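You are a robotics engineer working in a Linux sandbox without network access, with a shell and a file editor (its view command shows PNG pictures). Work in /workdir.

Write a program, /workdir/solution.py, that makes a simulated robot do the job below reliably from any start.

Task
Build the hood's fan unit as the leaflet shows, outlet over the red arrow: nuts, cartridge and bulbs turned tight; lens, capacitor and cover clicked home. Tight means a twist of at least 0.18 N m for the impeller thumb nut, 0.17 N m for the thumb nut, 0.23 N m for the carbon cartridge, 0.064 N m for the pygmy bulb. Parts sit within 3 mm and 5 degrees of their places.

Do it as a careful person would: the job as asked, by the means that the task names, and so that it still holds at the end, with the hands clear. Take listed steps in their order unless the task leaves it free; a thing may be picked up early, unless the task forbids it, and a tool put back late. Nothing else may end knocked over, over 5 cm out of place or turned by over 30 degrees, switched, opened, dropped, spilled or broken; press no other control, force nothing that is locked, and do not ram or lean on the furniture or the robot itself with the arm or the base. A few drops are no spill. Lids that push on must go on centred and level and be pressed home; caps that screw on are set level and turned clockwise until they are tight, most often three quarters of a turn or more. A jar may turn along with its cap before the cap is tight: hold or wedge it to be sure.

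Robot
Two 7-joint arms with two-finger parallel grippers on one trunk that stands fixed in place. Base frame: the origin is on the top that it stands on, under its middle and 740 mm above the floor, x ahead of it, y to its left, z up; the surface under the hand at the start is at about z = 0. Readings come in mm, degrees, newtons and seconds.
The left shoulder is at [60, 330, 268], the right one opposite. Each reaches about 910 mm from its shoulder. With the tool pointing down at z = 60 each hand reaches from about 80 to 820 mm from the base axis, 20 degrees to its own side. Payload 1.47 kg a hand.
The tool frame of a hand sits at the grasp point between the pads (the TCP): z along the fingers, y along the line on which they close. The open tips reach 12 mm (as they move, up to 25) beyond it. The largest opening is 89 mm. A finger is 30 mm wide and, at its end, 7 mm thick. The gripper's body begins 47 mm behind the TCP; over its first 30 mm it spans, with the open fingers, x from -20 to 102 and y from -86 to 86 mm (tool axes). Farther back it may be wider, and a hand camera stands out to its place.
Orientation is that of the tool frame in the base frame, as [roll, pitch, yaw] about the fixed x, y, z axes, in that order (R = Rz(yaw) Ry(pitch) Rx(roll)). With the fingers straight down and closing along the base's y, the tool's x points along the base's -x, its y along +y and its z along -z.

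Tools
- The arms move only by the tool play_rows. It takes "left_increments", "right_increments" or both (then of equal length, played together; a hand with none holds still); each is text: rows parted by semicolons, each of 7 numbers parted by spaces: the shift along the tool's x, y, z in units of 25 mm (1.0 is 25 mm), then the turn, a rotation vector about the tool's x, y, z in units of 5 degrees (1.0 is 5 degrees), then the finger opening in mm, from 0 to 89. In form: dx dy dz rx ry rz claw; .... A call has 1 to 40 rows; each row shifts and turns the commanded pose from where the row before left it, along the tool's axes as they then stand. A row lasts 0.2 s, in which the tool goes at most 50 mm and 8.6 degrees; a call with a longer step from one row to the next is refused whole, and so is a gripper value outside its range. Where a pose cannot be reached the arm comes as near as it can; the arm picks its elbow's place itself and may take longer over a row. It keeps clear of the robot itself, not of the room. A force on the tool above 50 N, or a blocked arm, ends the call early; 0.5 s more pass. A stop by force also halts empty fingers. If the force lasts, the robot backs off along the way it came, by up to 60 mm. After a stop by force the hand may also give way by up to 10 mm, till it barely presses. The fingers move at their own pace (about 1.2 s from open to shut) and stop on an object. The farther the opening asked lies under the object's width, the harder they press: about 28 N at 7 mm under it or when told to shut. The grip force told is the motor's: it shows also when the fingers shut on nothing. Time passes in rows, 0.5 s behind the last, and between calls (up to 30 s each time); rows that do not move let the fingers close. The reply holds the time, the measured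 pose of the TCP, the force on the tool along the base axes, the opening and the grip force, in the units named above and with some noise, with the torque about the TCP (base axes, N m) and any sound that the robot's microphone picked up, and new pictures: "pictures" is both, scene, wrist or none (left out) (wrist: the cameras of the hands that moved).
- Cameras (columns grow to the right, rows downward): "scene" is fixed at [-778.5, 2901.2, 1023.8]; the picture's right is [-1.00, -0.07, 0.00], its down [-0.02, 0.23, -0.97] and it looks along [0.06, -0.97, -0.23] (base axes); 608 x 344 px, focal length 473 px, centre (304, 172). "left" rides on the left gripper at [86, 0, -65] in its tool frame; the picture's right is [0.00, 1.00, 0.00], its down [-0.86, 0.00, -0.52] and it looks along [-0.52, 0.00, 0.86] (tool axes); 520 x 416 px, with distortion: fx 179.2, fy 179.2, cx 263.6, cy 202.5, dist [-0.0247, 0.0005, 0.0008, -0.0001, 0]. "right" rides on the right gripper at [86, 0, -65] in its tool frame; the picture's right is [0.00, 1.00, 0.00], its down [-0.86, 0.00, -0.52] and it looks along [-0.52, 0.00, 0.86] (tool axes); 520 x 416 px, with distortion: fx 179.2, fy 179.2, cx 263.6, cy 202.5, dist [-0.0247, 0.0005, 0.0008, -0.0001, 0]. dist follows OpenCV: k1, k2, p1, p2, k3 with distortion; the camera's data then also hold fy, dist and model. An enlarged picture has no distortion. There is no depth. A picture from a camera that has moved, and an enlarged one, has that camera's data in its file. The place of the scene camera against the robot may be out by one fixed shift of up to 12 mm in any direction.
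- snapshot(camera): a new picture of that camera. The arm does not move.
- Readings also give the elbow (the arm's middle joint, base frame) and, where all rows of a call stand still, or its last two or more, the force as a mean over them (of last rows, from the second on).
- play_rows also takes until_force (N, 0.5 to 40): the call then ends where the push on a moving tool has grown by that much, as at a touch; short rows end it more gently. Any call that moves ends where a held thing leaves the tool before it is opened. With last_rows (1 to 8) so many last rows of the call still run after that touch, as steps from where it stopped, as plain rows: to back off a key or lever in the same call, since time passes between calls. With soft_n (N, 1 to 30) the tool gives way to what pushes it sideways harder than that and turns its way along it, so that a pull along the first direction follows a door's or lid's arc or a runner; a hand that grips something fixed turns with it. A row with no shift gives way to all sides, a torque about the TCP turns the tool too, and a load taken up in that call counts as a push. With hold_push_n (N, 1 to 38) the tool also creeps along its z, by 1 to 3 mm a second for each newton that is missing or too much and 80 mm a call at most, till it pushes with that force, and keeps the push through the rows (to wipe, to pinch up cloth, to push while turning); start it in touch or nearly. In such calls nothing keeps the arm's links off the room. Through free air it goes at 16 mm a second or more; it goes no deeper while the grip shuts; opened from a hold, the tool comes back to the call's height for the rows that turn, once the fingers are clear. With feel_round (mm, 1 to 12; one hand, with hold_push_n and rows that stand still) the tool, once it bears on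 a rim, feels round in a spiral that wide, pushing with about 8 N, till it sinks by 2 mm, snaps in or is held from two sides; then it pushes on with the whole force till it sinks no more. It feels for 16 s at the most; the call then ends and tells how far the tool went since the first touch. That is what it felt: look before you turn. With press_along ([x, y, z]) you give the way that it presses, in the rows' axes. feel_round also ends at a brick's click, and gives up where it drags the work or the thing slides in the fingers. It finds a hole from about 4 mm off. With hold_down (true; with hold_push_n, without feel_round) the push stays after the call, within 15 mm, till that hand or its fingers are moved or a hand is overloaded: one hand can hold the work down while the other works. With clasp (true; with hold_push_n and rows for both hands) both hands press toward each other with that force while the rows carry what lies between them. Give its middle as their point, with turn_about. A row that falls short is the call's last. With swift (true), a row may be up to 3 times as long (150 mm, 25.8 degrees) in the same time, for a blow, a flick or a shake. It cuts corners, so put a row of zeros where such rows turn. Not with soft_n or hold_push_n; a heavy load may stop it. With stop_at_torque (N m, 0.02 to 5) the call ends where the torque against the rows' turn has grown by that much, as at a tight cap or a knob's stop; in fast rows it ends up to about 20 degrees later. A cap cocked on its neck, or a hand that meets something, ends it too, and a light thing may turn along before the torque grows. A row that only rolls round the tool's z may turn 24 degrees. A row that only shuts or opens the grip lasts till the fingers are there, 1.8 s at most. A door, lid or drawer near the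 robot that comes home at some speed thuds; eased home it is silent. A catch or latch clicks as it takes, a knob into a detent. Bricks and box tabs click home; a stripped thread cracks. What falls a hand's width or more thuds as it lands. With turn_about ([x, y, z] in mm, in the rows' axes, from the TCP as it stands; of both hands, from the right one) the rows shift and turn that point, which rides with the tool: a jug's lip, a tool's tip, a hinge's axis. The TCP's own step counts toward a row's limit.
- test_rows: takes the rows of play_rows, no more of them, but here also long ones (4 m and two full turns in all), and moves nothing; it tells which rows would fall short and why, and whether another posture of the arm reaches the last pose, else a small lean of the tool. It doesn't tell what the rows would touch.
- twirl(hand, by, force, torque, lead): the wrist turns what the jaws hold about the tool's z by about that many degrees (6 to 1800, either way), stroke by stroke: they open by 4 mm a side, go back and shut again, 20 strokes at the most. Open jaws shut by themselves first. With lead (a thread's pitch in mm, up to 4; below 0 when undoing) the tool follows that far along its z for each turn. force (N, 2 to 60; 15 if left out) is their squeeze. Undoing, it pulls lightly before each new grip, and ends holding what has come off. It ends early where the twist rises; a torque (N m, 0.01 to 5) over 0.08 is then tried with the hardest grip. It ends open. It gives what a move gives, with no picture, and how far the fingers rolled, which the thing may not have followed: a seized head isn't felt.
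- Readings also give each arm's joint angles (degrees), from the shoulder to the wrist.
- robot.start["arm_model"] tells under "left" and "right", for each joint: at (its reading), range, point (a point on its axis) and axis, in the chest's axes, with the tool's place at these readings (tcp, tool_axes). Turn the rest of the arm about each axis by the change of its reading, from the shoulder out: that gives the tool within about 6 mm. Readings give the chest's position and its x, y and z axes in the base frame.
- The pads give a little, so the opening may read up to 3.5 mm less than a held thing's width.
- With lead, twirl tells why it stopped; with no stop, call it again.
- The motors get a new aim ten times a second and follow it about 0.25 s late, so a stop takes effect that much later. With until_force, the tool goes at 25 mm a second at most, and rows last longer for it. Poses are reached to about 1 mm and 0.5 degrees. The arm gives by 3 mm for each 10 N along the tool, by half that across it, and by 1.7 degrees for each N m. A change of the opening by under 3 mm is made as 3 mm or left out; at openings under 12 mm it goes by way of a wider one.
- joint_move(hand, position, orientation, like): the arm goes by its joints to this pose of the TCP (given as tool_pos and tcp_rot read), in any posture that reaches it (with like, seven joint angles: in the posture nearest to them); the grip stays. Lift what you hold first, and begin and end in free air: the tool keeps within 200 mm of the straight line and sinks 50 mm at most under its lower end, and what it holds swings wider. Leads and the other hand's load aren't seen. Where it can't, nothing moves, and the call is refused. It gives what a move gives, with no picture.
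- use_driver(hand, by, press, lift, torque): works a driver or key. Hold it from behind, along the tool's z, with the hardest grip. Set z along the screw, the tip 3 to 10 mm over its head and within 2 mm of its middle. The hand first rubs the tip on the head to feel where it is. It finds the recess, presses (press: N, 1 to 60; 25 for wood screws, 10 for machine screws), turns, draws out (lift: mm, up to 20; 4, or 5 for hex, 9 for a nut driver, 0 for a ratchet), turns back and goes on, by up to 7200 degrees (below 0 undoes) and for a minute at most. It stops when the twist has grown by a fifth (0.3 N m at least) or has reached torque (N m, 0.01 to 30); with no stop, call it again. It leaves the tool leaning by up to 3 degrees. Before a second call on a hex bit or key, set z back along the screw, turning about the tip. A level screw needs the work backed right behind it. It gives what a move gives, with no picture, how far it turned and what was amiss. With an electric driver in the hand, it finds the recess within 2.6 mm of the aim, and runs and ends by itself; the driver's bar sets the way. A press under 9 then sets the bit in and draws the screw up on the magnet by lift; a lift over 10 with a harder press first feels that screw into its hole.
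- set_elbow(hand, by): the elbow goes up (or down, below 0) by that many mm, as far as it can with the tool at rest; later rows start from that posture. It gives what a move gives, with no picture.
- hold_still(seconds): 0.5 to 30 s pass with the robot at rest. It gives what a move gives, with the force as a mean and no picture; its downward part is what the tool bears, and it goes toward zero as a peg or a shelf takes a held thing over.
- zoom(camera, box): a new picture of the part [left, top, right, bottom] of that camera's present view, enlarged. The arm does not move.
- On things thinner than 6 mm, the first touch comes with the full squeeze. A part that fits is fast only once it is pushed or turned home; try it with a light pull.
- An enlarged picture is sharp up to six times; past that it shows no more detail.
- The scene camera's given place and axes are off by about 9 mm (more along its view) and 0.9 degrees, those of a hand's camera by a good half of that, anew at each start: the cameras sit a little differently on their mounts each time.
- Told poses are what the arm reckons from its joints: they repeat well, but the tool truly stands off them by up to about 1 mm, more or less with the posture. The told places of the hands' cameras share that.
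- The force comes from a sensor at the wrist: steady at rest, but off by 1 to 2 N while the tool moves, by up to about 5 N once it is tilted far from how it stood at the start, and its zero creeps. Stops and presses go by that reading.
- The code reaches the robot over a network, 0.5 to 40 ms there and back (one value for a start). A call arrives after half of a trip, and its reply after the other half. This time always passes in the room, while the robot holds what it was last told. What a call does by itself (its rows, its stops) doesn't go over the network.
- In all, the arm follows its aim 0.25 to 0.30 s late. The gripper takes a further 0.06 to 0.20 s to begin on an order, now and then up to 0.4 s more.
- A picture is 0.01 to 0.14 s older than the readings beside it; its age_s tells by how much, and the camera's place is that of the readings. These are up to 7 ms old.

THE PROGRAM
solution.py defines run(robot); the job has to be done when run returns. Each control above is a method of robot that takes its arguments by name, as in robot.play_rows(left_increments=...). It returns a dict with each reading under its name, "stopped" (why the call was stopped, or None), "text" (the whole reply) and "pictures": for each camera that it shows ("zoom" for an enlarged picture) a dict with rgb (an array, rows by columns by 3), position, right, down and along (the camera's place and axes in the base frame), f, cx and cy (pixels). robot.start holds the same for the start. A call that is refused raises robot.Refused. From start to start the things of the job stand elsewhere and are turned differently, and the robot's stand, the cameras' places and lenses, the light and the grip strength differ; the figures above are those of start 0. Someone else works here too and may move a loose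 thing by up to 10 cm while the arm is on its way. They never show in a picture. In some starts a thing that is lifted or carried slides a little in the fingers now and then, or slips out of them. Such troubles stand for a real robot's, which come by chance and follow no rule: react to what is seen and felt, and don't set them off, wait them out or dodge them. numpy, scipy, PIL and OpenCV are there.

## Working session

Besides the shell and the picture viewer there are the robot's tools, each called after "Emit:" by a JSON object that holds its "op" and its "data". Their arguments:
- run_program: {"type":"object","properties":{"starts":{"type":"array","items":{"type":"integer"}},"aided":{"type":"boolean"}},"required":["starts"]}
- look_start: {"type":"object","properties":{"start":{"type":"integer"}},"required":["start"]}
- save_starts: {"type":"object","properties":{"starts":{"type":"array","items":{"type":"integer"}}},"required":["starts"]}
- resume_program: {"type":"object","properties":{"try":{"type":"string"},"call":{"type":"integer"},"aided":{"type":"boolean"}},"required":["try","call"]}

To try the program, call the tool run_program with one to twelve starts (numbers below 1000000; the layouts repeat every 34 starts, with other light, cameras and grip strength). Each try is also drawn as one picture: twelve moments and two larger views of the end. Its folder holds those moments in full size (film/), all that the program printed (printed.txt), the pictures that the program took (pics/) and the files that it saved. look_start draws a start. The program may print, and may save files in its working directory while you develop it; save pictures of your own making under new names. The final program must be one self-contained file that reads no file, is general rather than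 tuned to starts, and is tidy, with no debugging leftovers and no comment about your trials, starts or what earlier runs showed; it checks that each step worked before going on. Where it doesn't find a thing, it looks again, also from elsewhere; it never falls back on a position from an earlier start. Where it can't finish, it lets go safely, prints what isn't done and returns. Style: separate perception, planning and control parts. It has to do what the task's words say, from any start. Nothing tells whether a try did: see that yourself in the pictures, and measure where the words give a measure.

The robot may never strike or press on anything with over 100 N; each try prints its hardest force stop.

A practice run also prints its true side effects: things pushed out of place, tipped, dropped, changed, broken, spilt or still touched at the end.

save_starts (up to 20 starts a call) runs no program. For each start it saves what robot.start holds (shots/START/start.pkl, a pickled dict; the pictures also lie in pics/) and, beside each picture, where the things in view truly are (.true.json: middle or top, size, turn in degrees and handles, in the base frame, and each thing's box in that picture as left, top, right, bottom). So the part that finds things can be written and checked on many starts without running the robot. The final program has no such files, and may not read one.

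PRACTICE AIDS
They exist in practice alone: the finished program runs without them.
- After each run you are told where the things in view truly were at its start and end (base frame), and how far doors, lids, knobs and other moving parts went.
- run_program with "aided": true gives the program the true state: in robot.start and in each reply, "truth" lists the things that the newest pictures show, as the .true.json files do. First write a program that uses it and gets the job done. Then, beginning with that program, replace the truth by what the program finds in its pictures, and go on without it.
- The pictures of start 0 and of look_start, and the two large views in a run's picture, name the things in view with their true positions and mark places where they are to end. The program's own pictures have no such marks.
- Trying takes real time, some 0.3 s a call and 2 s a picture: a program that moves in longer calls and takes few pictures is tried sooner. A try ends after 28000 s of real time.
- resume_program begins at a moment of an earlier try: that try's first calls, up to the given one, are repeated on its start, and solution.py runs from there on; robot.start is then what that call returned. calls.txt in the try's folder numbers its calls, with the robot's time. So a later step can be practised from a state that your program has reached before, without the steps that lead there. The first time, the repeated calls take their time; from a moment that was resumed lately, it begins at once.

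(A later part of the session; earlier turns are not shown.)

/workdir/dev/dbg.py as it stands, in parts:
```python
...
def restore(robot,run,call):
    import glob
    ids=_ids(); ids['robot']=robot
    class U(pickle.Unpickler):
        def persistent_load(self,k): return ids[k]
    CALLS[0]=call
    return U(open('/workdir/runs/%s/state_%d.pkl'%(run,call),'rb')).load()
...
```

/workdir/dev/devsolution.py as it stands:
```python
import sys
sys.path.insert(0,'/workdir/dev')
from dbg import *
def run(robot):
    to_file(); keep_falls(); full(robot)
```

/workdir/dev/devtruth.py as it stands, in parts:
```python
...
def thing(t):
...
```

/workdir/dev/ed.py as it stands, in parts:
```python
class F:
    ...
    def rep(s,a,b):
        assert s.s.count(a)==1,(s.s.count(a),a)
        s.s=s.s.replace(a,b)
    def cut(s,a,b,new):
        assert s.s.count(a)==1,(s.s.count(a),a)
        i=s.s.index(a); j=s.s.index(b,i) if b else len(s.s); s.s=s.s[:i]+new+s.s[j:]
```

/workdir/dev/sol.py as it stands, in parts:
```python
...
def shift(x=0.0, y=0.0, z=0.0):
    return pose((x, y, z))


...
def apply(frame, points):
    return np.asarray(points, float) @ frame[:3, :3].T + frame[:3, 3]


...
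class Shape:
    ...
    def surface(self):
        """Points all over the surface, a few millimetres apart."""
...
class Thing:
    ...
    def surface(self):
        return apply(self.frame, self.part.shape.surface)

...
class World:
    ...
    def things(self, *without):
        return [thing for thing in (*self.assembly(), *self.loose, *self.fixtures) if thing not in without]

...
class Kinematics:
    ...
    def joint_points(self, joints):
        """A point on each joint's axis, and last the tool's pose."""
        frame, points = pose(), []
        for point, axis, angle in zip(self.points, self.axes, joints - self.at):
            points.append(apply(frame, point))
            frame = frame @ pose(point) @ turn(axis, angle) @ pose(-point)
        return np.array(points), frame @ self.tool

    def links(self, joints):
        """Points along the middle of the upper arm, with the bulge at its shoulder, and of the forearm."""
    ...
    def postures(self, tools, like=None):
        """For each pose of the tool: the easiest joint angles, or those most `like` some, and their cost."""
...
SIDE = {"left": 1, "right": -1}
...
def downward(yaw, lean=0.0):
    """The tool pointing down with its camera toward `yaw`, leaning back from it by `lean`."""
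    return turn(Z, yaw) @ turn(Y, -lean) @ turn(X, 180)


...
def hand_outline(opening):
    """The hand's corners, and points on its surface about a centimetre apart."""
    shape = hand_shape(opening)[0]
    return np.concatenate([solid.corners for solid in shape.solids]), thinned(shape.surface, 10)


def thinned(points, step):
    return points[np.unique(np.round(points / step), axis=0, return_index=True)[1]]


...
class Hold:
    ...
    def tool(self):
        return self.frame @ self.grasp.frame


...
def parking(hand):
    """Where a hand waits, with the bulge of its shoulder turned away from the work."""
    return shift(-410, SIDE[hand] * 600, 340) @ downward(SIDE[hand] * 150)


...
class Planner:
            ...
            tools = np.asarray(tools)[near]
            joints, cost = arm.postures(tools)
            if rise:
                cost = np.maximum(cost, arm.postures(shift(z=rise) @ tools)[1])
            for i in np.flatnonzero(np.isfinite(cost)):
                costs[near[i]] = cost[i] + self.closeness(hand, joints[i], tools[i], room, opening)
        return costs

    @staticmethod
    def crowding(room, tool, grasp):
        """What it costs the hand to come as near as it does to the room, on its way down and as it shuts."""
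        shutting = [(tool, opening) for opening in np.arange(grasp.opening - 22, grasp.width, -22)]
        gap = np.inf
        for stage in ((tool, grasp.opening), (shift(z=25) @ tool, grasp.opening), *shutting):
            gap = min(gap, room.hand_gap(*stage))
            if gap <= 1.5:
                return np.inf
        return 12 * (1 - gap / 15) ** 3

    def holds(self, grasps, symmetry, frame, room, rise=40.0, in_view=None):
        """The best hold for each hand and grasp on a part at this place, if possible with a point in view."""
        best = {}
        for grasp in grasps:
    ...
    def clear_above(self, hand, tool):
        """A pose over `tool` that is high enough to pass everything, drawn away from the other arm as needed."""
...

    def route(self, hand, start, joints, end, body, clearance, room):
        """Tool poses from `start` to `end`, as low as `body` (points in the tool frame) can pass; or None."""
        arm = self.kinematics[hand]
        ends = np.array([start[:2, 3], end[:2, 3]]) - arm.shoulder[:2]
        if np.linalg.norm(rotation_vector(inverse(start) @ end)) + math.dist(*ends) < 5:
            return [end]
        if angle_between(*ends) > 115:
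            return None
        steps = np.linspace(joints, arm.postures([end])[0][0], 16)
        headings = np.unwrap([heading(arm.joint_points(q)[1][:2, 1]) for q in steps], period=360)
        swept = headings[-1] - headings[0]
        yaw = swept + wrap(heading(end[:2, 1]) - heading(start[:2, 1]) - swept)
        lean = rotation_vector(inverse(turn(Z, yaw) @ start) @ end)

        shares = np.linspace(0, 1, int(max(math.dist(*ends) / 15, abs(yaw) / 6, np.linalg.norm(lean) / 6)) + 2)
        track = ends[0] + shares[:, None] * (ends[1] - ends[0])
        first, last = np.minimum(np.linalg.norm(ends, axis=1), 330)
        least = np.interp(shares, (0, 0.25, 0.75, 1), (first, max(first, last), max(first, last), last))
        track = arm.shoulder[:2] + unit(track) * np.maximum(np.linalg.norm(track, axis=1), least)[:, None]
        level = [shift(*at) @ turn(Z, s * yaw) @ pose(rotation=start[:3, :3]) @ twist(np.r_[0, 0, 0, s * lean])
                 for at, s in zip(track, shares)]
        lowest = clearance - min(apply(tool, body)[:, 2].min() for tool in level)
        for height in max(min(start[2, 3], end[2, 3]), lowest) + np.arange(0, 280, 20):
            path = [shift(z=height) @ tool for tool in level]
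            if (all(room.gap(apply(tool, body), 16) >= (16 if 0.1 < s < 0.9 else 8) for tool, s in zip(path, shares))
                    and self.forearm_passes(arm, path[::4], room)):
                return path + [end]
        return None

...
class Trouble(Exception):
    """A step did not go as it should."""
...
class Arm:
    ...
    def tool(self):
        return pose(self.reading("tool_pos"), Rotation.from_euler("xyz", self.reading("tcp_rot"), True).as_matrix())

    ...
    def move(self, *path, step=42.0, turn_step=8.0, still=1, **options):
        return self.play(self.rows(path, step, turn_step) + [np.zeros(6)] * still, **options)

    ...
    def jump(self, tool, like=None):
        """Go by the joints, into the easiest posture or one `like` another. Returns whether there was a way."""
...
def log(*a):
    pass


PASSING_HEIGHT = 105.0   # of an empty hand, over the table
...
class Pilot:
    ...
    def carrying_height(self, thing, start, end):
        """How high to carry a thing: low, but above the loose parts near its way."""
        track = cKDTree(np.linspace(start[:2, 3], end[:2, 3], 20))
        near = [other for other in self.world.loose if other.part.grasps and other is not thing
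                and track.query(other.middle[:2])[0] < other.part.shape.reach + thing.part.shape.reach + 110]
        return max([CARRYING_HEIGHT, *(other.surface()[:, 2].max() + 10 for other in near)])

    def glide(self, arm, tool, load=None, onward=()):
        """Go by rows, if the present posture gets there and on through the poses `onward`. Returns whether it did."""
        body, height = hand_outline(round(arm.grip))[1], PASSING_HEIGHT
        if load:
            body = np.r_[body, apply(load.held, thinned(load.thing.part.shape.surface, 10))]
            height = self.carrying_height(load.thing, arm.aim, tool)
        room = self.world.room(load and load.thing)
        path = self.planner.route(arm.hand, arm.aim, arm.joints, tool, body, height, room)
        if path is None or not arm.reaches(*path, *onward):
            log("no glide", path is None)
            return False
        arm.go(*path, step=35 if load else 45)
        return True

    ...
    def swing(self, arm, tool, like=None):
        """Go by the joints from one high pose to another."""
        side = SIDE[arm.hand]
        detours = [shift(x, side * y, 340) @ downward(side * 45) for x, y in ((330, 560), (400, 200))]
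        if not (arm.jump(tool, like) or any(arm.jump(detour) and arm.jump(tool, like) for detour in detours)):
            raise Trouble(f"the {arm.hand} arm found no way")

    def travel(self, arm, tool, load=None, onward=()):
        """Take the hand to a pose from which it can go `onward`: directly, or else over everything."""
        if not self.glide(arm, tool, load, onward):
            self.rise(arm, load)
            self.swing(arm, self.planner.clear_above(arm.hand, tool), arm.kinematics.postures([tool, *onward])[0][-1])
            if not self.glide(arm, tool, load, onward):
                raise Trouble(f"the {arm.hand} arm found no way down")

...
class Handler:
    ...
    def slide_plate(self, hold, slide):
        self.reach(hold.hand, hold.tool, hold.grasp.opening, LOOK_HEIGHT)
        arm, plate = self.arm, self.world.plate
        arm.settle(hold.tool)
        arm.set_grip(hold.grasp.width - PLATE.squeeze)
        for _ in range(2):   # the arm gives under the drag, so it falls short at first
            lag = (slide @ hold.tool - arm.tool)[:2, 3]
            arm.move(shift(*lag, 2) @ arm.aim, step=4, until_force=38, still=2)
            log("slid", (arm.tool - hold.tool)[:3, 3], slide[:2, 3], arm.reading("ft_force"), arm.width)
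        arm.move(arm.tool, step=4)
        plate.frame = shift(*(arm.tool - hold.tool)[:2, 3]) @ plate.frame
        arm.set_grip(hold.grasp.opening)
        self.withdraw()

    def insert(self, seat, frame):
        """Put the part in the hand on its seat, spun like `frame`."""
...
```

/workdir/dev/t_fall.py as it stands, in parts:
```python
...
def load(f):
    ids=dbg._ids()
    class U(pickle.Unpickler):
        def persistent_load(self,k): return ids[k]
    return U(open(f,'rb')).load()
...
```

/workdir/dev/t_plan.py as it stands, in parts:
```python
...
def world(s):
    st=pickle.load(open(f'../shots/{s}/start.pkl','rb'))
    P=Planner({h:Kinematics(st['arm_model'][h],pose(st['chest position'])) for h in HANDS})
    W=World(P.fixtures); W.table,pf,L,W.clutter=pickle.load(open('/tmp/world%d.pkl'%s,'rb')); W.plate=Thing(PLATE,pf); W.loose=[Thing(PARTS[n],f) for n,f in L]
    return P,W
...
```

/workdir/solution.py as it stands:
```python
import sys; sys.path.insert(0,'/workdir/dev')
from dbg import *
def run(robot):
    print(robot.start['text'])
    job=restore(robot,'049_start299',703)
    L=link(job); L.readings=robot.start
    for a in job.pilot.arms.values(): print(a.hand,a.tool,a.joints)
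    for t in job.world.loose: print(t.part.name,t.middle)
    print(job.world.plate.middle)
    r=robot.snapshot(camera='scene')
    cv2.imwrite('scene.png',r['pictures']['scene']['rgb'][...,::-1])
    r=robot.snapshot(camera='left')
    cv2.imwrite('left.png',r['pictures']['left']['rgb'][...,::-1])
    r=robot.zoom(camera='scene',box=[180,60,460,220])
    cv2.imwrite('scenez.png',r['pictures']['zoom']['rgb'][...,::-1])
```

```bash
cd /workdir && cat > dev/t_swing.py <<'EOF'
import sys; sys.path.insert(0,'/workdir/dev')
from dbg import *
from sol import *
job=restore(None,'049_start299',703)
P=job.planner; W=job.world
arm=P.kinematics['left']
q0=arm.postures([parking('left')])[0][0]
q1=np.array([31.3, 45.4, 1.2, 51.5, 18.4, 106.4, -139.2])
print(q0)
for t in W.things():
    s=t.surface(); print(t.part.name,s.min(0),s.max(0))
for s in np.linspace(0,1,26):
    q=q0+s*(q1-q0); tool=arm.joint_points(q)[1]
    body=apply(tool,hand_outline(89)[1]); up,fore=arm.links(q)
    d={t.part.name:cKDTree(t.surface()).query(body)[0].min() for t in W.things()}
    k=min(d,key=d.get)
    e={t.part.name:cKDTree(t.surface()).query(fore)[0].min() for t in W.things()}
    k2=min(e,key=e.get)
    print('%.2f'%s,tool[:3,3],k,round(d[k]),k2,round(e[k2]))
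EOF
OMP_NUM_THREADS=1 timeout 200 python dev/t_swing.py; grep -n "LEAFLET" src/*.py | head; grep -n "def hand_shape" -A22 src/b_parts.py
```

```text
[-150.91   13.18    0.91   82.12   -0.2    84.7     0.  ]
plate [204.41 238.89   4.36] [469.05 550.99 121.31]
grommet [389.5  434.14  13.08] [407.3  451.95  22.13]
grommet [334.02 462.59  13.1 ] [351.81 480.4   22.15]
grommet [337.12 400.31  12.93] [354.92 418.13  21.98]
motor [334.14 400.44  21.93] [407.14 480.21  82.07]
impeller [307.37 386.03  61.21] [417.37 496.03  97.52]
impeller nut [349.68 428.34  69.64] [375.07 453.75  96.8 ]
housing [285.51 343.49  12.8 ] [450.43 538.79 103.38]
guard [280.57 341.23 102.79] [444.15 540.78 124.1 ]
thumb nut [345.42 517.36 107.29] [370.41 542.36 124.14]
thumb nut [354.28 339.58 106.8 ] [379.28 364.59 123.65]
cartridge [302.24 380.85 107.69] [422.45 501.09 147.41]
bulb [322.16 269.5   23.09] [348.38 295.71  80.1 ]
bulb [392.19 273.07  23.17] [418.17 299.07  80.18]
cover [222.19 452.5   12.96] [262.5  508.11  35.05]
capacitor [235.91 347.97  12.69] [260.71 372.86  63.76]
leaflet [572.78 161.92   3.  ] [761.77 587.2  265.  ]
lens [374.48 -94.3   -0.  ] [512.79  -3.01  50.  ]
bulb holder [492.69 442.8   -0.  ] [548.6  548.02  20.  ]
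burner crown [ 224.85 -219.49   -0.  ] [ 284.81 -159.53   14.  ]
camera mast [-117.5   -49.98    0.  ] [ 49.98  49.98 700.  ]
arm base [ -3.87 266.13   0.  ] [124.07 394.07 320.  ]
arm base [  -3.87 -393.87    0.  ] [ 124.07 -265.93  320.  ]
0.00 [-409.99  600.02  340.  ] camera mast 615 camera mast 362
0.04 [-371.74  661.28  335.71] plate 636 camera mast 378
0.08 [-325.46  717.11  331.4 ] plate 605 camera mast 395
0.12 [-271.94  766.45  327.06] plate 574 camera mast 411
0.16 [-212.08  808.34  322.7 ] plate 544 camera mast 427
0.20 [-146.93  841.98  318.31] plate 514 camera mast 442
0.24 [-77.64 866.7  313.91] plate 485 camera mast 456
0.28 [ -5.42 881.98 309.49] plate 459 camera mast 468
0.32 [ 68.41 887.49 305.06] plate 435 cartridge 462
0.36 [142.53 883.07 300.62] guard 401 cartridge 448
0.40 [215.6  868.74 296.17] plate 360 cartridge 433
0.44 [286.29 844.7  291.71] plate 320 cartridge 419
0.48 [353.29 811.35 287.24] plate 283 cartridge 404
0.52 [415.38 769.24 282.78] plate 253 cartridge 388
0.56 [471.4  719.1  278.31] leaflet 217 cartridge 373
0.60 [520.32 661.81 273.85] leaflet 156 leaflet 344
0.64 [561.21 598.37 269.39] leaflet 103 leaflet 288
0.68 [593.31 529.92 264.93] leaflet 69 leaflet 248
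0.72 [616.   457.69 260.49] leaflet 46 leaflet 229
0.76 [628.86 382.96 256.05] leaflet 33 leaflet 216
0.80 [631.62 307.1  251.63] leaflet 30 leaflet 207
0.84 [624.21 231.47 247.22] leaflet 36 leaflet 200
0.88 [606.74 157.44 242.83] leaflet 68 leaflet 196
0.92 [579.52  86.36 238.45] leaflet 98 leaflet 200
0.96 [543.03  19.52 234.1 ] leaflet 156 leaflet 234
1.00 [497.92 -41.87 229.77] lens 163 leaflet 292
src/b_parts.py:264:LEAFLET = Part("leaflet", Shape([Hull([*BOARD, *(BOARD + 10 * Y)])], outline(BOARD)), {"pale": None})
src/b_parts.py:310:STOCK = [{LEAFLET: 1, HOUSING: 1, GUARD: 1, CARTRIDGE: 1, IMPELLER: 1},
src/c_perception.py:336:    near = [other for other in others if other.part is not LEAFLET
18:def hand_shape(opening):
19-    """The gripper and its camera in the tool frame."""
20-    def slab(half_width, profile):
21-        return Hull([(x, y, z) for x in (-half_width, half_width) for y, z in profile])
22-
23-    def box(x, y, z):
24-        return Hull(list(itertools.product(x, y, z)))
25-
26-    pad, tip = opening / 2, finger_reach(opening)
27-    knuckle, rise = 56 + 0.35 * opening, -36 - 0.36 * max(opening, 15)
28-    finger = [(pad, tip), (pad + 7, tip), (pad + 15, tip - 18), (pad + 15, tip - 43), (pad, tip - 43)]
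29-    linkage = [(pad + 2, tip - 41), (pad + 16, tip - 41), (knuckle, rise), (knuckle, rise - 14), (52, -88), (10, -52)]
30-    solids = [slab(half_width, [(side * y, z) for y, z in profile])
31-              for side in (-1, 1) for half_width, profile in ((FINGER_HALF_WIDTH, finger), (13, linkage))]
32-    solids.append(Hull([(a * x, b * 52, z) for a in (-1, 1) for b in (-1, 1) for x, z in ((23, -47), (38, -157))]))
33-    solids.append(Hull([(*polar(46, a), z) for a in range(0, 360, 45) for z in (-157, -215)]))
34-    solids.append(box((-57, -25), (-18, 18), (-122, -82)))
35-    camera = [box((74, 111), (-14, 14), (-99, -61)), box((30, 100), (-8, 8), (-132, -94))]
36-    return Shape(solids + camera), Shape(solids)
37-
38-
39-@dataclass(eq=False)
40-class Grasp:
```

```bash
cd /workdir && grep -l "STOPPED" runs/04[2-9]_*/log.txt | while read f; do echo $f; grep STOPPED $f | cut -c1-160; done; grep -n "def room" -B3 -A10 src/c_perception.py; grep -n "swing(" src/*.py; grep -n "slid\|!!!!" runs/049_start295/log.txt runs/048_start306/log.txt runs/049_start304/log.txt | cut -c1-220
```

```text
runs/048_start281/log.txt
[111 140] STOPPED stopped in row 3 (left hand): it sank and bears again, or is held from two sides; the commanded pose is now the measured one
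[133 171] STOPPED stopped in row 3 (left hand): it sank and bears again, or is held from two sides; the commanded pose is now the measured one
[154 205] STOPPED stopped in row 3 (left hand): it sank and bears again, or is held from two sides; the commanded pose is now the measured one
[255 349] STOPPED stopped in row 3 (right hand): it sank and bears again, or is held from two sides; the commanded pose is now the measured one
[384 553] STOPPED stopped in row 3 (left hand): it sank and bears again, or is held from two sides; the commanded pose is now the measured one
[710 1054] STOPPED stopped in row 3 (left hand): it sank and bears again, or is held from two sides; the commanded pose is now the measured one
runs/048_start282/log.txt
[139 174] STOPPED stopped in row 3 (right hand): it sank and bears again, or is held from two sides; the commanded pose is now the measured one
[164 218] STOPPED stopped in row 3 (left hand): it sank and bears again, or is held from two sides; the commanded pose is now the measured one
[207 293] STOPPED stopped in row 3 (left hand): it sank and bears again, or is held from two sides; the commanded pose is now the measured one
[416 638] STOPPED stopped in row 3 (left hand): it sank and bears again, or is held from two sides; the commanded pose is now the measured one
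[498 779] STOPPED stopped in row 3 (right hand): it sank and bears again, or is held from two sides; the commanded pose is now the measured one
[779 1216] STOPPED stopped in row 3 (right hand): it sank and bears again, or is held from two sides; the commanded pose is now the measured one
runs/048_start283/log.txt
[130 171] STOPPED stopped in row 3 (left hand): it sank and bears again, or is held from two sides; the commanded pose is now the measured one
[156 213] STOPPED stopped in row 3 (right hand): it sank and bears again, or is held from two sides; the commanded pose is now the measured one
[345 534] STOPPED stopped in row 3 (right hand): it sank and bears again, or is held from two sides; the commanded pose is now the measured one
runs/048_start284/log.txt
[111 127] STOPPED stopped in row 3 (left hand): it sank and bears again, or is held from two sides; the commanded pose is now the measured one
[134 160] STOPPED stopped in row 3 (left hand): it sank and bears again, or is held from two sides; the commanded pose is now the measured one
[156 196] STOPPED stopped in row 3 (left hand): it sank and bears again, or is held from two sides; the commanded pose is now the measured one
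[228 314] STOPPED stopped in row 3 (right hand): it sank and bears again, or is held from two sides; the commanded pose is now the measured one
[358 511] STOPPED stopped in row 3 (right hand): it sank and bears again, or is held from two sides; the commanded pose is now the measured one
[446 651] STOPPED stopped in row 3 (right hand): it sank and bears again, or is held from two sides; the commanded pose is now the measured one
[714 1062] STOPPED stopped in row 3 (left hand): it sank and bears again, or is held from two sides; the commanded pose is now the measured one
runs/048_start285/log.txt
[106 126] STOPPED stopped in row 3 (right hand): it sank and bears again, or is held from two sides; the commanded pose is now the measured one
[115 136] STOPPED stopped in row 3 (right hand): it sank and bears again, or is held from two sides; the commanded pose is now the measured one
[138 175] STOPPED stopped in row 3 (right hand): it sank and bears again, or is held from two sides; the commanded pose is now the measured one
[230 313] STOPPED stopped in row 3 (right hand): it sank and bears again, or is held from two sides; the commanded pose is now the measured one
[470 706] STOPPED stopped in row 3 (left hand): it sank and bears again, or is held from two sides; the commanded pose is now the measured one
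[702 1062] STOPPED stopped in row 3 (left hand): it sank and bears again, or is held from two sides; the commanded pose is now the measured one
runs/048_start289/log.txt
[111 129] STOPPED stopped in row 3 (left hand): it sank and bears again, or is held from two sides; the commanded pose is now the measured one
[172 231] STOPPED stopped in row 3 (left hand): it sank and bears again, or is held from two sides; the commanded pose is now the measured one
[234 321] STOPPED stopped in row 3 (left hand): it sank and bears again, or is held from two sides; the commanded pose is now the measured one
[429 647] STOPPED stopped in row 3 (left hand): it sank and bears again, or is held from two sides; the commanded pose is now the measured one
[640 972] STOPPED stopped in row 3 (right hand): it sank and bears again, or is held from two sides; the commanded pose is now the measured one
[706 1080] STOPPED stopped in row 3 (left hand): it sank and bears again, or is held from two sides; the commanded pose is now the measured one
[748 1154] STOPPED stopped in row 5 (right hand): the held thing left the tool; the commanded pose is now the measured one
[854 1338] STOPPED stopped in row 5 (right hand): the held thing left the tool; the commanded pose is now the measured one
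runs/048_start290/log.txt
[136 174] STOPPED stopped in row 3 (right hand): it sank and bears again, or is held from two sides; the commanded pose is now the measured one
[164 221] STOPPED stopped in row 3 (left hand): it sank and bears again, or is held from two sides; the commanded pose is now the measured one
[192 261] STOPPED stopped in row 3 (right hand): it sank and bears again, or is held from two sides; the commanded pose is now the measured one
runs/048_start292/log.txt
[105 123] STOPPED stopped in row 3 (right hand): it sank and bears again, or is held from two sides; the commanded pose is now the measured one
[156 199] STOPPED stopped in row 3 (right hand): it sank and bears again, or is held from two sides; the commanded pose is now the measured one
[224 309] STOPPED stopped in row 3 (left hand): it sank and bears again, or is held from two sides; the commanded pose is now the measured one
[414 616] STOPPED stopped in row 3 (left hand): it sank and bears again, or is held from two sides; the commanded pose is now the measured one
[432 643] STOPPED stopped in row 15 (left hand): the held thing left the tool; the commanded pose is now the measured one
[509 779] STOPPED stopped in row 3 (left hand): it sank and bears again, or is held from two sides; the commanded pose is now the measured one
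[869 1333] STOPPED stopped in row 13 (right hand): the held thing left the tool; the commanded pose is now the measured one
[932 1438] STOPPED stopped in row 3 (right hand): it sank and bears again, or is held from two sides; the commanded pose is now the measured one
runs/048_start293/log.txt
[144 174] STOPPED stopped in row 3 (right hand): it sank and bears again, or is held from two sides; the commanded pose is now the measured one
[171 224] STOPPED stopped in row 3 (left hand): it sank and bears again, or is held from two sides; the commanded pose is now the measured one
[236 302] STOPPED stopped in row 3 (left hand): it sank and bears again, or is held from two sides; the commanded pose is now the measured one
[380 528] STOPPED stopped in row 3 (left hand): it sank and bears again, or is held from two sides; the commanded pose is now the measured one
[475 692] STOPPED stopped in row 3 (right hand): it sank and bears again, or is held from two sides; the commanded pose is now the measured one
[721 1072] STOPPED stopped in row 3 (left hand): it sank and bears again, or is held from two sides; the commanded pose is now the measured one
[771 1147] STOPPED stopped in row 7 (right hand): the held thing left the tool; the commanded pose is now the measured one
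[825 1226] STOPPED stopped in row 7 (left hand): the held thing left the tool; the commanded pose is now the measured one
runs/048_start306/log.txt
[140 182] STOPPED stopped in row 3 (left hand): it sank and bears again, or is held from two sides; the commanded pose is now the measured one
[182 249] STOPPED stopped in row 3 (left hand): it sank and bears again, or is held from two sides; the commanded pose is now the measured one
[247 338] STOPPED stopped in row 3 (left hand): it sank and bears again, or is held from two sides; the commanded pose is now the measured one
[368 533] STOPPED stopped in row 7 (right hand): the held thing left the tool; the commanded pose is now the measured one
[446 686] STOPPED stopped in row 6 (right hand): the held thing left the tool; the commanded pose is now the measured one
[503 765] STOPPED stopped in row 3 (right hand): it sank and bears again, or is held from two sides; the commanded pose is now the measured one
[848 1258] STOPPED stopped in row 3 (left hand): it sank and bears again, or is held from two sides; the commanded pose is now the measured one
[910 1350] STOPPED stopped in row 3 (left hand): it sank and bears again, or is held from two sides; the commanded pose is now the measured one
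[969 1460] STOPPED stopped in row 3 (left hand): it sank and bears again, or is held from two sides; the commanded pose is now the measured one
runs/049_start294/log.txt
[109 140] STOPPED stopped in row 3 (left hand): it sank and bears again, or is held from two sides; the commanded pose is now the measured one
[168 233] STOPPED stopped in row 3 (right hand): it sank and bears again, or is held from two sides; the commanded pose is now the measured one
[195 269] STOPPED stopped in row 3 (right hand): it sank and bears again, or is held from two sides; the commanded pose is now the measured one
[407 627] STOPPED stopped in row 3 (left hand): it sank and bears again, or is held from two sides; the commanded pose is now the measured one
[493 776] STOPPED stopped in row 3 (right hand): it sank and bears again, or is held from two sides; the commanded pose is now the measured one
[735 1150] STOPPED stopped in row 3 (right hand): it sank and bears again, or is held from two sides; the commanded pose is now the measured one
runs/049_start295/log.txt
[138 184] STOPPED stopped in row 3 (left hand): it sank and bears again, or is held from two sides; the commanded pose is now the measured one
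[161 219] STOPPED stopped in row 3 (left hand): it sank and bears again, or is held from two sides; the commanded pose is now the measured one
[186 264] STOPPED stopped in row 3 (right hand): it sank and bears again, or is held from two sides; the commanded pose is now the measured one
[216 313] STOPPED stopped in row 3 (left hand): it sank and bears again, or is held from two sides; the commanded pose is now the measured one
[381 590] STOPPED stopped in row 3 (left hand): it sank and bears again, or is held from two sides; the commanded pose is now the measured one
[462 725] STOPPED stopped in row 3 (right hand): it sank and bears again, or is held from two sides; the commanded pose is now the measured one
[553 865] STOPPED stopped in row 3 (left hand): it sank and bears again, or is held from two sides; the commanded pose is now the measured one
[825 1275] STOPPED stopped in row 3 (left hand): it sank and bears again, or is held from two sides; the commanded pose is now the measured one
runs/049_start296/log.txt
[112 135] STOPPED stopped in row 3 (left hand): it sank and bears again, or is held from two sides; the commanded pose is now the measured one
[133 167] STOPPED stopped in row 3 (left hand): it sank and bears again, or is held from two sides; the commanded pose is now the measured one
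[154 201] STOPPED stopped in row 3 (left hand): it sank and bears again, or is held from two sides; the commanded pose is now the measured one
[348 513] STOPPED stopped in row 3 (right hand): it sank and bears again, or is held from two sides; the commanded pose is now the measured one
[427 639] STOPPED stopped in row 3 (right hand): it sank and bears again, or is held from two sides; the commanded pose is now the measured one
[713 1080] STOPPED stopped in row 3 (right hand): it sank and bears again, or is held from two sides; the commanded pose is now the measured one
runs/049_start297/log.txt
[109 144] STOPPED stopped in row 3 (left hand): it sank and bears again, or is held from two sides; the commanded pose is now the measured one
[138 193] STOPPED stopped in row 3 (right hand): it sank and bears again, or is held from two sides; the commanded pose is now the measured one
[199 301] STOPPED stopped in row 3 (right hand): it sank and bears again, or is held from two sides; the commanded pose is now the measured one
[221 336] STOPPED stopped in row 3 (right hand): it sank and bears again, or is held from two sides; the commanded pose is now the measured one
[245 369] STOPPED stopped in row 3 (right hand): it sank and bears again, or is held from two sides; the commanded pose is now the measured one
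[460 730] STOPPED stopped in row 3 (right hand): it sank and bears again, or is held from two sides; the commanded pose is now the measured one
runs/049_start298/log.txt
[110 130] STOPPED stopped in row 3 (left hand): it sank and bears again, or is held from two sides; the commanded pose is now the measured one
[142 181] STOPPED stopped in row 3 (left hand): it sank and bears again, or is held from two sides; the commanded pose is now the measured one
[164 217] STOPPED stopped in row 3 (left hand): it sank and bears again, or is held from two sides; the commanded pose is now the measured one
[211 286] STOPPED stopped in row 3 (left hand): it sank and bears again, or is held from two sides; the commanded pose is now the measured one
[355 513] STOPPED stopped in row 3 (left hand): it sank and bears again, or is held from two sides; the commanded pose is now the measured one
[427 633] STOPPED stopped in row 3 (left hand): it sank and bears again, or is held from two sides; the commanded pose is now the measured one
[739 1115] STOPPED stopped in row 3 (right hand): it sank and bears again, or is held from two sides; the commanded pose is now the measured one
runs/049_start299/log.txt
[110 136] STOPPED stopped in row 3 (left hand): it sank and bears again, or is held from two sides; the commanded pose is now the measured one
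[132 164] STOPPED stopped in row 3 (left hand): it sank and bears again, or is held from two sides; the commanded pose is now the measured one
[199 280] STOPPED stopped in row 3 (left hand): it sank and bears again, or is held from two sides; the commanded pose is now the measured one
[336 494] STOPPED stopped in row 3 (left hand): it sank and bears again, or is held from two sides; the commanded pose is now the measured one
[416 634] STOPPED stopped in row 3 (left hand): it sank and bears again, or is held from two sides; the commanded pose is now the measured one
[728 1125] STOPPED stopped (left hand): the force on the tool passed its limit at 50 N (the readings are from after the stop); the commanded pose is now the mea
runs/049_start300/log.txt
[108 121] STOPPED stopped in row 3 (right hand): it sank and bears again, or is held from two sides; the commanded pose is now the measured one
[131 157] STOPPED stopped in row 3 (right hand): it sank and bears again, or is held from two sides; the commanded pose is now the measured one
[158 201] STOPPED stopped in row 3 (left hand): it sank and bears again, or is held from two sides; the commanded pose is now the measured one
[184 245] STOPPED stopped in row 3 (right hand): it sank and bears again, or is held from two sides; the commanded pose is now the measured one
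[449 706] STOPPED stopped in row 3 (right hand): it sank and bears again, or is held from two sides; the commanded pose is now the measured one
runs/049_start301/log.txt
[112 140] STOPPED stopped in row 3 (left hand): it sank and bears again, or is held from two sides; the commanded pose is now the measured one
[142 185] STOPPED stopped in row 3 (right hand): it sank and bears again, or is held from two sides; the commanded pose is now the measured one
[169 230] STOPPED stopped in row 3 (left hand): it sank and bears again, or is held from two sides; the commanded pose is now the measured one
[408 627] STOPPED stopped in row 3 (right hand): it sank and bears again, or is held from two sides; the commanded pose is now the measured one
[498 767] STOPPED stopped in row 3 (right hand): it sank and bears again, or is held from two sides; the commanded pose is now the measured one
[665 1023] STOPPED stopped in row 3 (right hand): it sank and bears again, or is held from two sides; the commanded pose is now the measured one
runs/049_start303/log.txt
[111 135] STOPPED stopped in row 3 (left hand): it sank and bears again, or is held from two sides; the commanded pose is now the measured one
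[134 169] STOPPED stopped in row 3 (left hand): it sank and bears again, or is held from two sides; the commanded pose is now the measured one
[157 199] STOPPED stopped in row 3 (left hand): it sank and bears again, or is held from two sides; the commanded pose is now the measured one
[230 305] STOPPED stopped in row 3 (left hand): it sank and bears again, or is held from two sides; the commanded pose is now the measured one
[355 507] STOPPED stopped in row 3 (left hand): it sank and bears again, or is held from two sides; the commanded pose is now the measured one
[445 655] STOPPED stopped in row 3 (left hand): it sank and bears again, or is held from two sides; the commanded pose is now the measured one
[726 1117] STOPPED stopped in row 3 (left hand): it sank and bears again, or is held from two sides; the commanded pose is now the measured one
runs/049_start304/log.txt
[139 192] STOPPED stopped in row 3 (left hand): it sank and bears again, or is held from two sides; the commanded pose is now the measured one
[189 272] STOPPED stopped in row 3 (right hand): it sank and bears again, or is held from two sides; the commanded pose is now the measured one
[207 300] STOPPED stopped in row 7 (left hand): the held thing left the tool; the commanded pose is now the measured one
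[303 475] STOPPED stopped in row 3 (right hand): it sank and bears again, or is held from two sides; the commanded pose is now the measured one
[424 672] STOPPED stopped in row 3 (right hand): it sank and bears again, or is held from two sides; the commanded pose is now the measured one
464-    def things(self, *without):
465-        return [thing for thing in (*self.assembly(), *self.loose, *self.fixtures) if thing not in without]
466-
467:    def room(self, *without):
468-        return Room(np.concatenate([self.clutter, *(thing.surface() for thing in self.things(*without))]))
469-
470-    def missing(self):
471-        """The parts of the stock whose place isn't known, with their number."""
472-        return Counter({part: count for group in STOCK for part, count in group.items()}) - Counter(
473-            thing.part for thing in self.things())
474-
475-    def find_plate(self, pictures):
476-        self.table = Chart(pictures, self.table).wooden_top()
477-        found = sightings(Chart(pictures, self.table, self.table + [[150], [-150]]), PLATE)
src/h_job.py:53:    def swing(self, arm, tool, like=None):
src/h_job.py:64:            self.swing(arm, self.planner.clear_above(arm.hand, tool), arm.kinematics.postures([tool, *onward])[0][-1])
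src/h_job.py:71:            self.swing(arm, parking(arm.hand))
src/h_job.py:89:            self.swing(arm, viewpoint(hand, x, ys[0]))
runs/049_start295/log.txt:11:[97 123] slid [ 7.95 18.57 -1.17] [10.87 40.57] [ 2.7  6.1 -0.1] 42.3
runs/049_start295/log.txt:12:[98 125] slid [12.85 28.67 -1.07] [10.87 40.57] [ -2.8 -16.9   6.4] 42.8
runs/049_start295/log.txt:372:[738 1148] !!!! cover: the right arm found no way down
runs/049_start295/log.txt:385:[774 1206] !!!! cover: the right arm found no way down
runs/049_start295/log.txt:450:[928 1429] !!!! The fan unit is built.
runs/048_start306/log.txt:13:[100 122] slid [  8.76 -18.44  -0.54] [ 13.   -22.52] [-5.8 11.8  1.3] 42.8
runs/048_start306/log.txt:14:[101 124] slid [ 12.36 -24.44  -0.44] [ 13.   -22.52] [-4.3  7.7 -1.8] 43.2
runs/048_start306/log.txt:153:[368 533] !!!! guard: the guard slipped out
runs/048_start306/log.txt:189:[446 686] !!!! thumb nut 1: the thumb nut slipped out
runs/048_start306/log.txt:501:[1048 1597] !!!! The fan unit is built.
runs/049_start304/log.txt:13:[100 125] slid [ 16.65 -16.58  -0.98] [ 29.44 -17.  ] [-15.2   8.5   3.7] 42.3
runs/049_start304/log.txt:14:[101 127] slid [ 25.55 -20.58  -1.28] [ 29.44 -17.  ] [-16.6   2.6  -0.2] 42.8
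runs/049_start304/log.txt:72:[207 300] !!!! motor: the motor slipped out
runs/049_start304/log.txt:469:[938 1473] !!!! The fan unit is built.
```

```bash
cd /workdir && python - <<'EOF'
import sys; sys.path.insert(0,'dev')
from ed import F
with F('src/e_planning.py') as f:
    f.rep('''    def route(self, hand, start, joints, end, body, clearance, room):''','''    def swings(self, hand, joints, end, like, body, room):
        """The ways by the joints to `end`, as lists of stops; those last on which `body` would graze the room."""
        def gap(way):
            postures = [joints, *(arm.postures([tool], near)[0][0] for tool, near in way)]
            tools = [arm.joint_points(q)[1] for pair in zip(postures, postures[1:]) for q in np.linspace(*pair, 16)]
            return room.gap(np.concatenate([apply(tool, body[::3]) for tool in tools]), 90) // 15

        arm, side = self.kinematics[hand], SIDE[hand]
        detours = [shift(x, side * y, 340) @ downward(side * 45) for x, y in ((330, 560), (400, 200))]
        return sorted([[(end, like)], *([(detour, None), (end, like)] for detour in detours)], key=gap, reverse=True)

    def route(self, hand, start, joints, end, body, clearance, room):''')
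with F('src/h_job.py') as f:
    f.rep('''        body, height = hand_outline(round(arm.grip))[1], PASSING_HEIGHT
        if load:
            body = np.r_[body, apply(load.held, thinned(load.thing.part.shape.surface, 10))]
            height = self.carrying_height(load.thing, arm.aim, tool)
        room = self.world.room(load and load.thing)
        path = self.planner.route(arm.hand, arm.aim, arm.joints, tool, body, height, room)
''','''        height = self.carrying_height(load.thing, arm.aim, tool) if load else PASSING_HEIGHT
        room = self.world.room(load and load.thing)
        path = self.planner.route(arm.hand, arm.aim, arm.joints, tool, self.body(arm, load), height, room)
''')
    f.rep('''    def glide(self, arm, tool, load=None, onward=()):''','''    @staticmethod
    def body(arm, load):
        """Points on a hand and on what it holds, in the tool frame."""
        hand = hand_outline(round(arm.grip))[1]
        return np.r_[hand, apply(load.held, thinned(load.thing.part.shape.surface, 10))] if load else hand

    def glide(self, arm, tool, load=None, onward=()):''')
    f.cut('''    def swing(self, arm, tool, like=None):''','''    def travel(''','''    def swing(self, arm, tool, like=None, load=None):
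        """Go by the joints from one high pose to another."""
        room = self.world.room(load and load.thing)
        for way in self.planner.swings(arm.hand, arm.joints, tool, like, self.body(arm, load), room):
            log("swing", len(way))
            if all(arm.jump(*stop) for stop in way):
                return
        raise Trouble(f"the {arm.hand} arm found no way")

''')
    f.rep('''            self.swing(arm, self.planner.clear_above(arm.hand, tool), arm.kinematics.postures([tool, *onward])[0][-1])
''','''            like = arm.kinematics.postures([tool, *onward])[0][-1]
            self.swing(arm, self.planner.clear_above(arm.hand, tool), like, load)
''')
    f.rep('''        for _ in range(2):   # the arm gives under the drag, so it falls short at first
            lag = (slide @ hold.tool - arm.tool)[:2, 3]
            arm.move(shift(*lag, 2) @ arm.aim, step=4, until_force=38, still=2)
''','''        for lift in (2, 2, 0):   # the arm gives under the drag, so it falls short at first
            lag = (slide @ hold.tool - arm.tool)[:2, 3]
            if np.linalg.norm(lag) > 5:
                arm.move(shift(*lag, lift) @ arm.aim, step=4, until_force=38, still=2)
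''')
EOF
sed -n '/def swing/,/def park/p' src/h_job.py; cat dev/ed.py; python dev/build.py; cat > dev/t_swing.py <<'EOF'
import sys; sys.path.insert(0,'/workdir/dev')
from dbg import *
from sol import *
job=restore(None,'049_start299',703)
P=job.planner; W=job.world
arm=P.kinematics['left']
q0=arm.postures([parking('left')])[0][0]
q1=np.array([31.3, 45.4, 1.2, 51.5, 18.4, 106.4, -139.2])
end=arm.joint_points(q1)[1]
for e in (end,shift(z=60)@end,shift(-100,100,60)@end, shift(-100,700,60)@end,shift(100,400,60)@end):
    t=time.time()
    w=P.swings('left',q0,e,q1,hand_outline(89)[1],W.room())
    print([[s[0][:3,3].round() for s in x] for x in w][0],time.time()-t)
EOF
OMP_NUM_THREADS=1 timeout 200 python dev/t_swing.py
```

```text
    def swing(self, arm, tool, like=None, load=None):
        """Go by the joints from one high pose to another."""
        room = self.world.room(load and load.thing)
        for way in self.planner.swings(arm.hand, arm.joints, tool, like, self.body(arm, load), room):
            log("swing", len(way))
            if all(arm.jump(*stop) for stop in way):
                return
        raise Trouble(f"the {arm.hand} arm found no way")

    def travel(self, arm, tool, load=None, onward=()):
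        """Take the hand to a pose from which it can go `onward`: directly, or else over everything."""
        if not self.glide(arm, tool, load, onward):
            self.rise(arm, load)
            like = arm.kinematics.postures([tool, *onward])[0][-1]
            self.swing(arm, self.planner.clear_above(arm.hand, tool), like, load)
            if not self.glide(arm, tool, load, onward):
                raise Trouble(f"the {arm.hand} arm found no way down")

    def park(self, arm):
class F:
    def __init__(s,p): s.p='/workdir/'+p; s.s=open(s.p).read()
    def __enter__(s): return s
    def __exit__(s,t,*a):
        if t is None: open(s.p,'w').write(s.s)
    def rep(s,a,b):
        assert s.s.count(a)==1,(s.s.count(a),a)
        s.s=s.s.replace(a,b)
    def cut(s,a,b,new):
        assert s.s.count(a)==1,(s.s.count(a),a)
        i=s.s.index(a); j=s.s.index(b,i) if b else len(s.s); s.s=s.s[:i]+new+s.s[j:]
[array([330., 560., 340.]), array([498., -42., 230.])] 0.1788463592529297
[array([498., -42., 290.])] 0.09147953987121582
[array([398.,  58., 290.])] 0.12404537200927734
[array([398., 658., 290.])] 0.11632609367370605
[array([598., 358., 290.])] 0.11291098594665527
```

```bash
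cd /workdir && cp dev/devsolution.py solution.py && python dev/undef.py | tail -5; awk 'length>120' dev/final.py
```

```text
unused methods []
unread attrs []
unread fields []
unknown attrs []
long lines []
```

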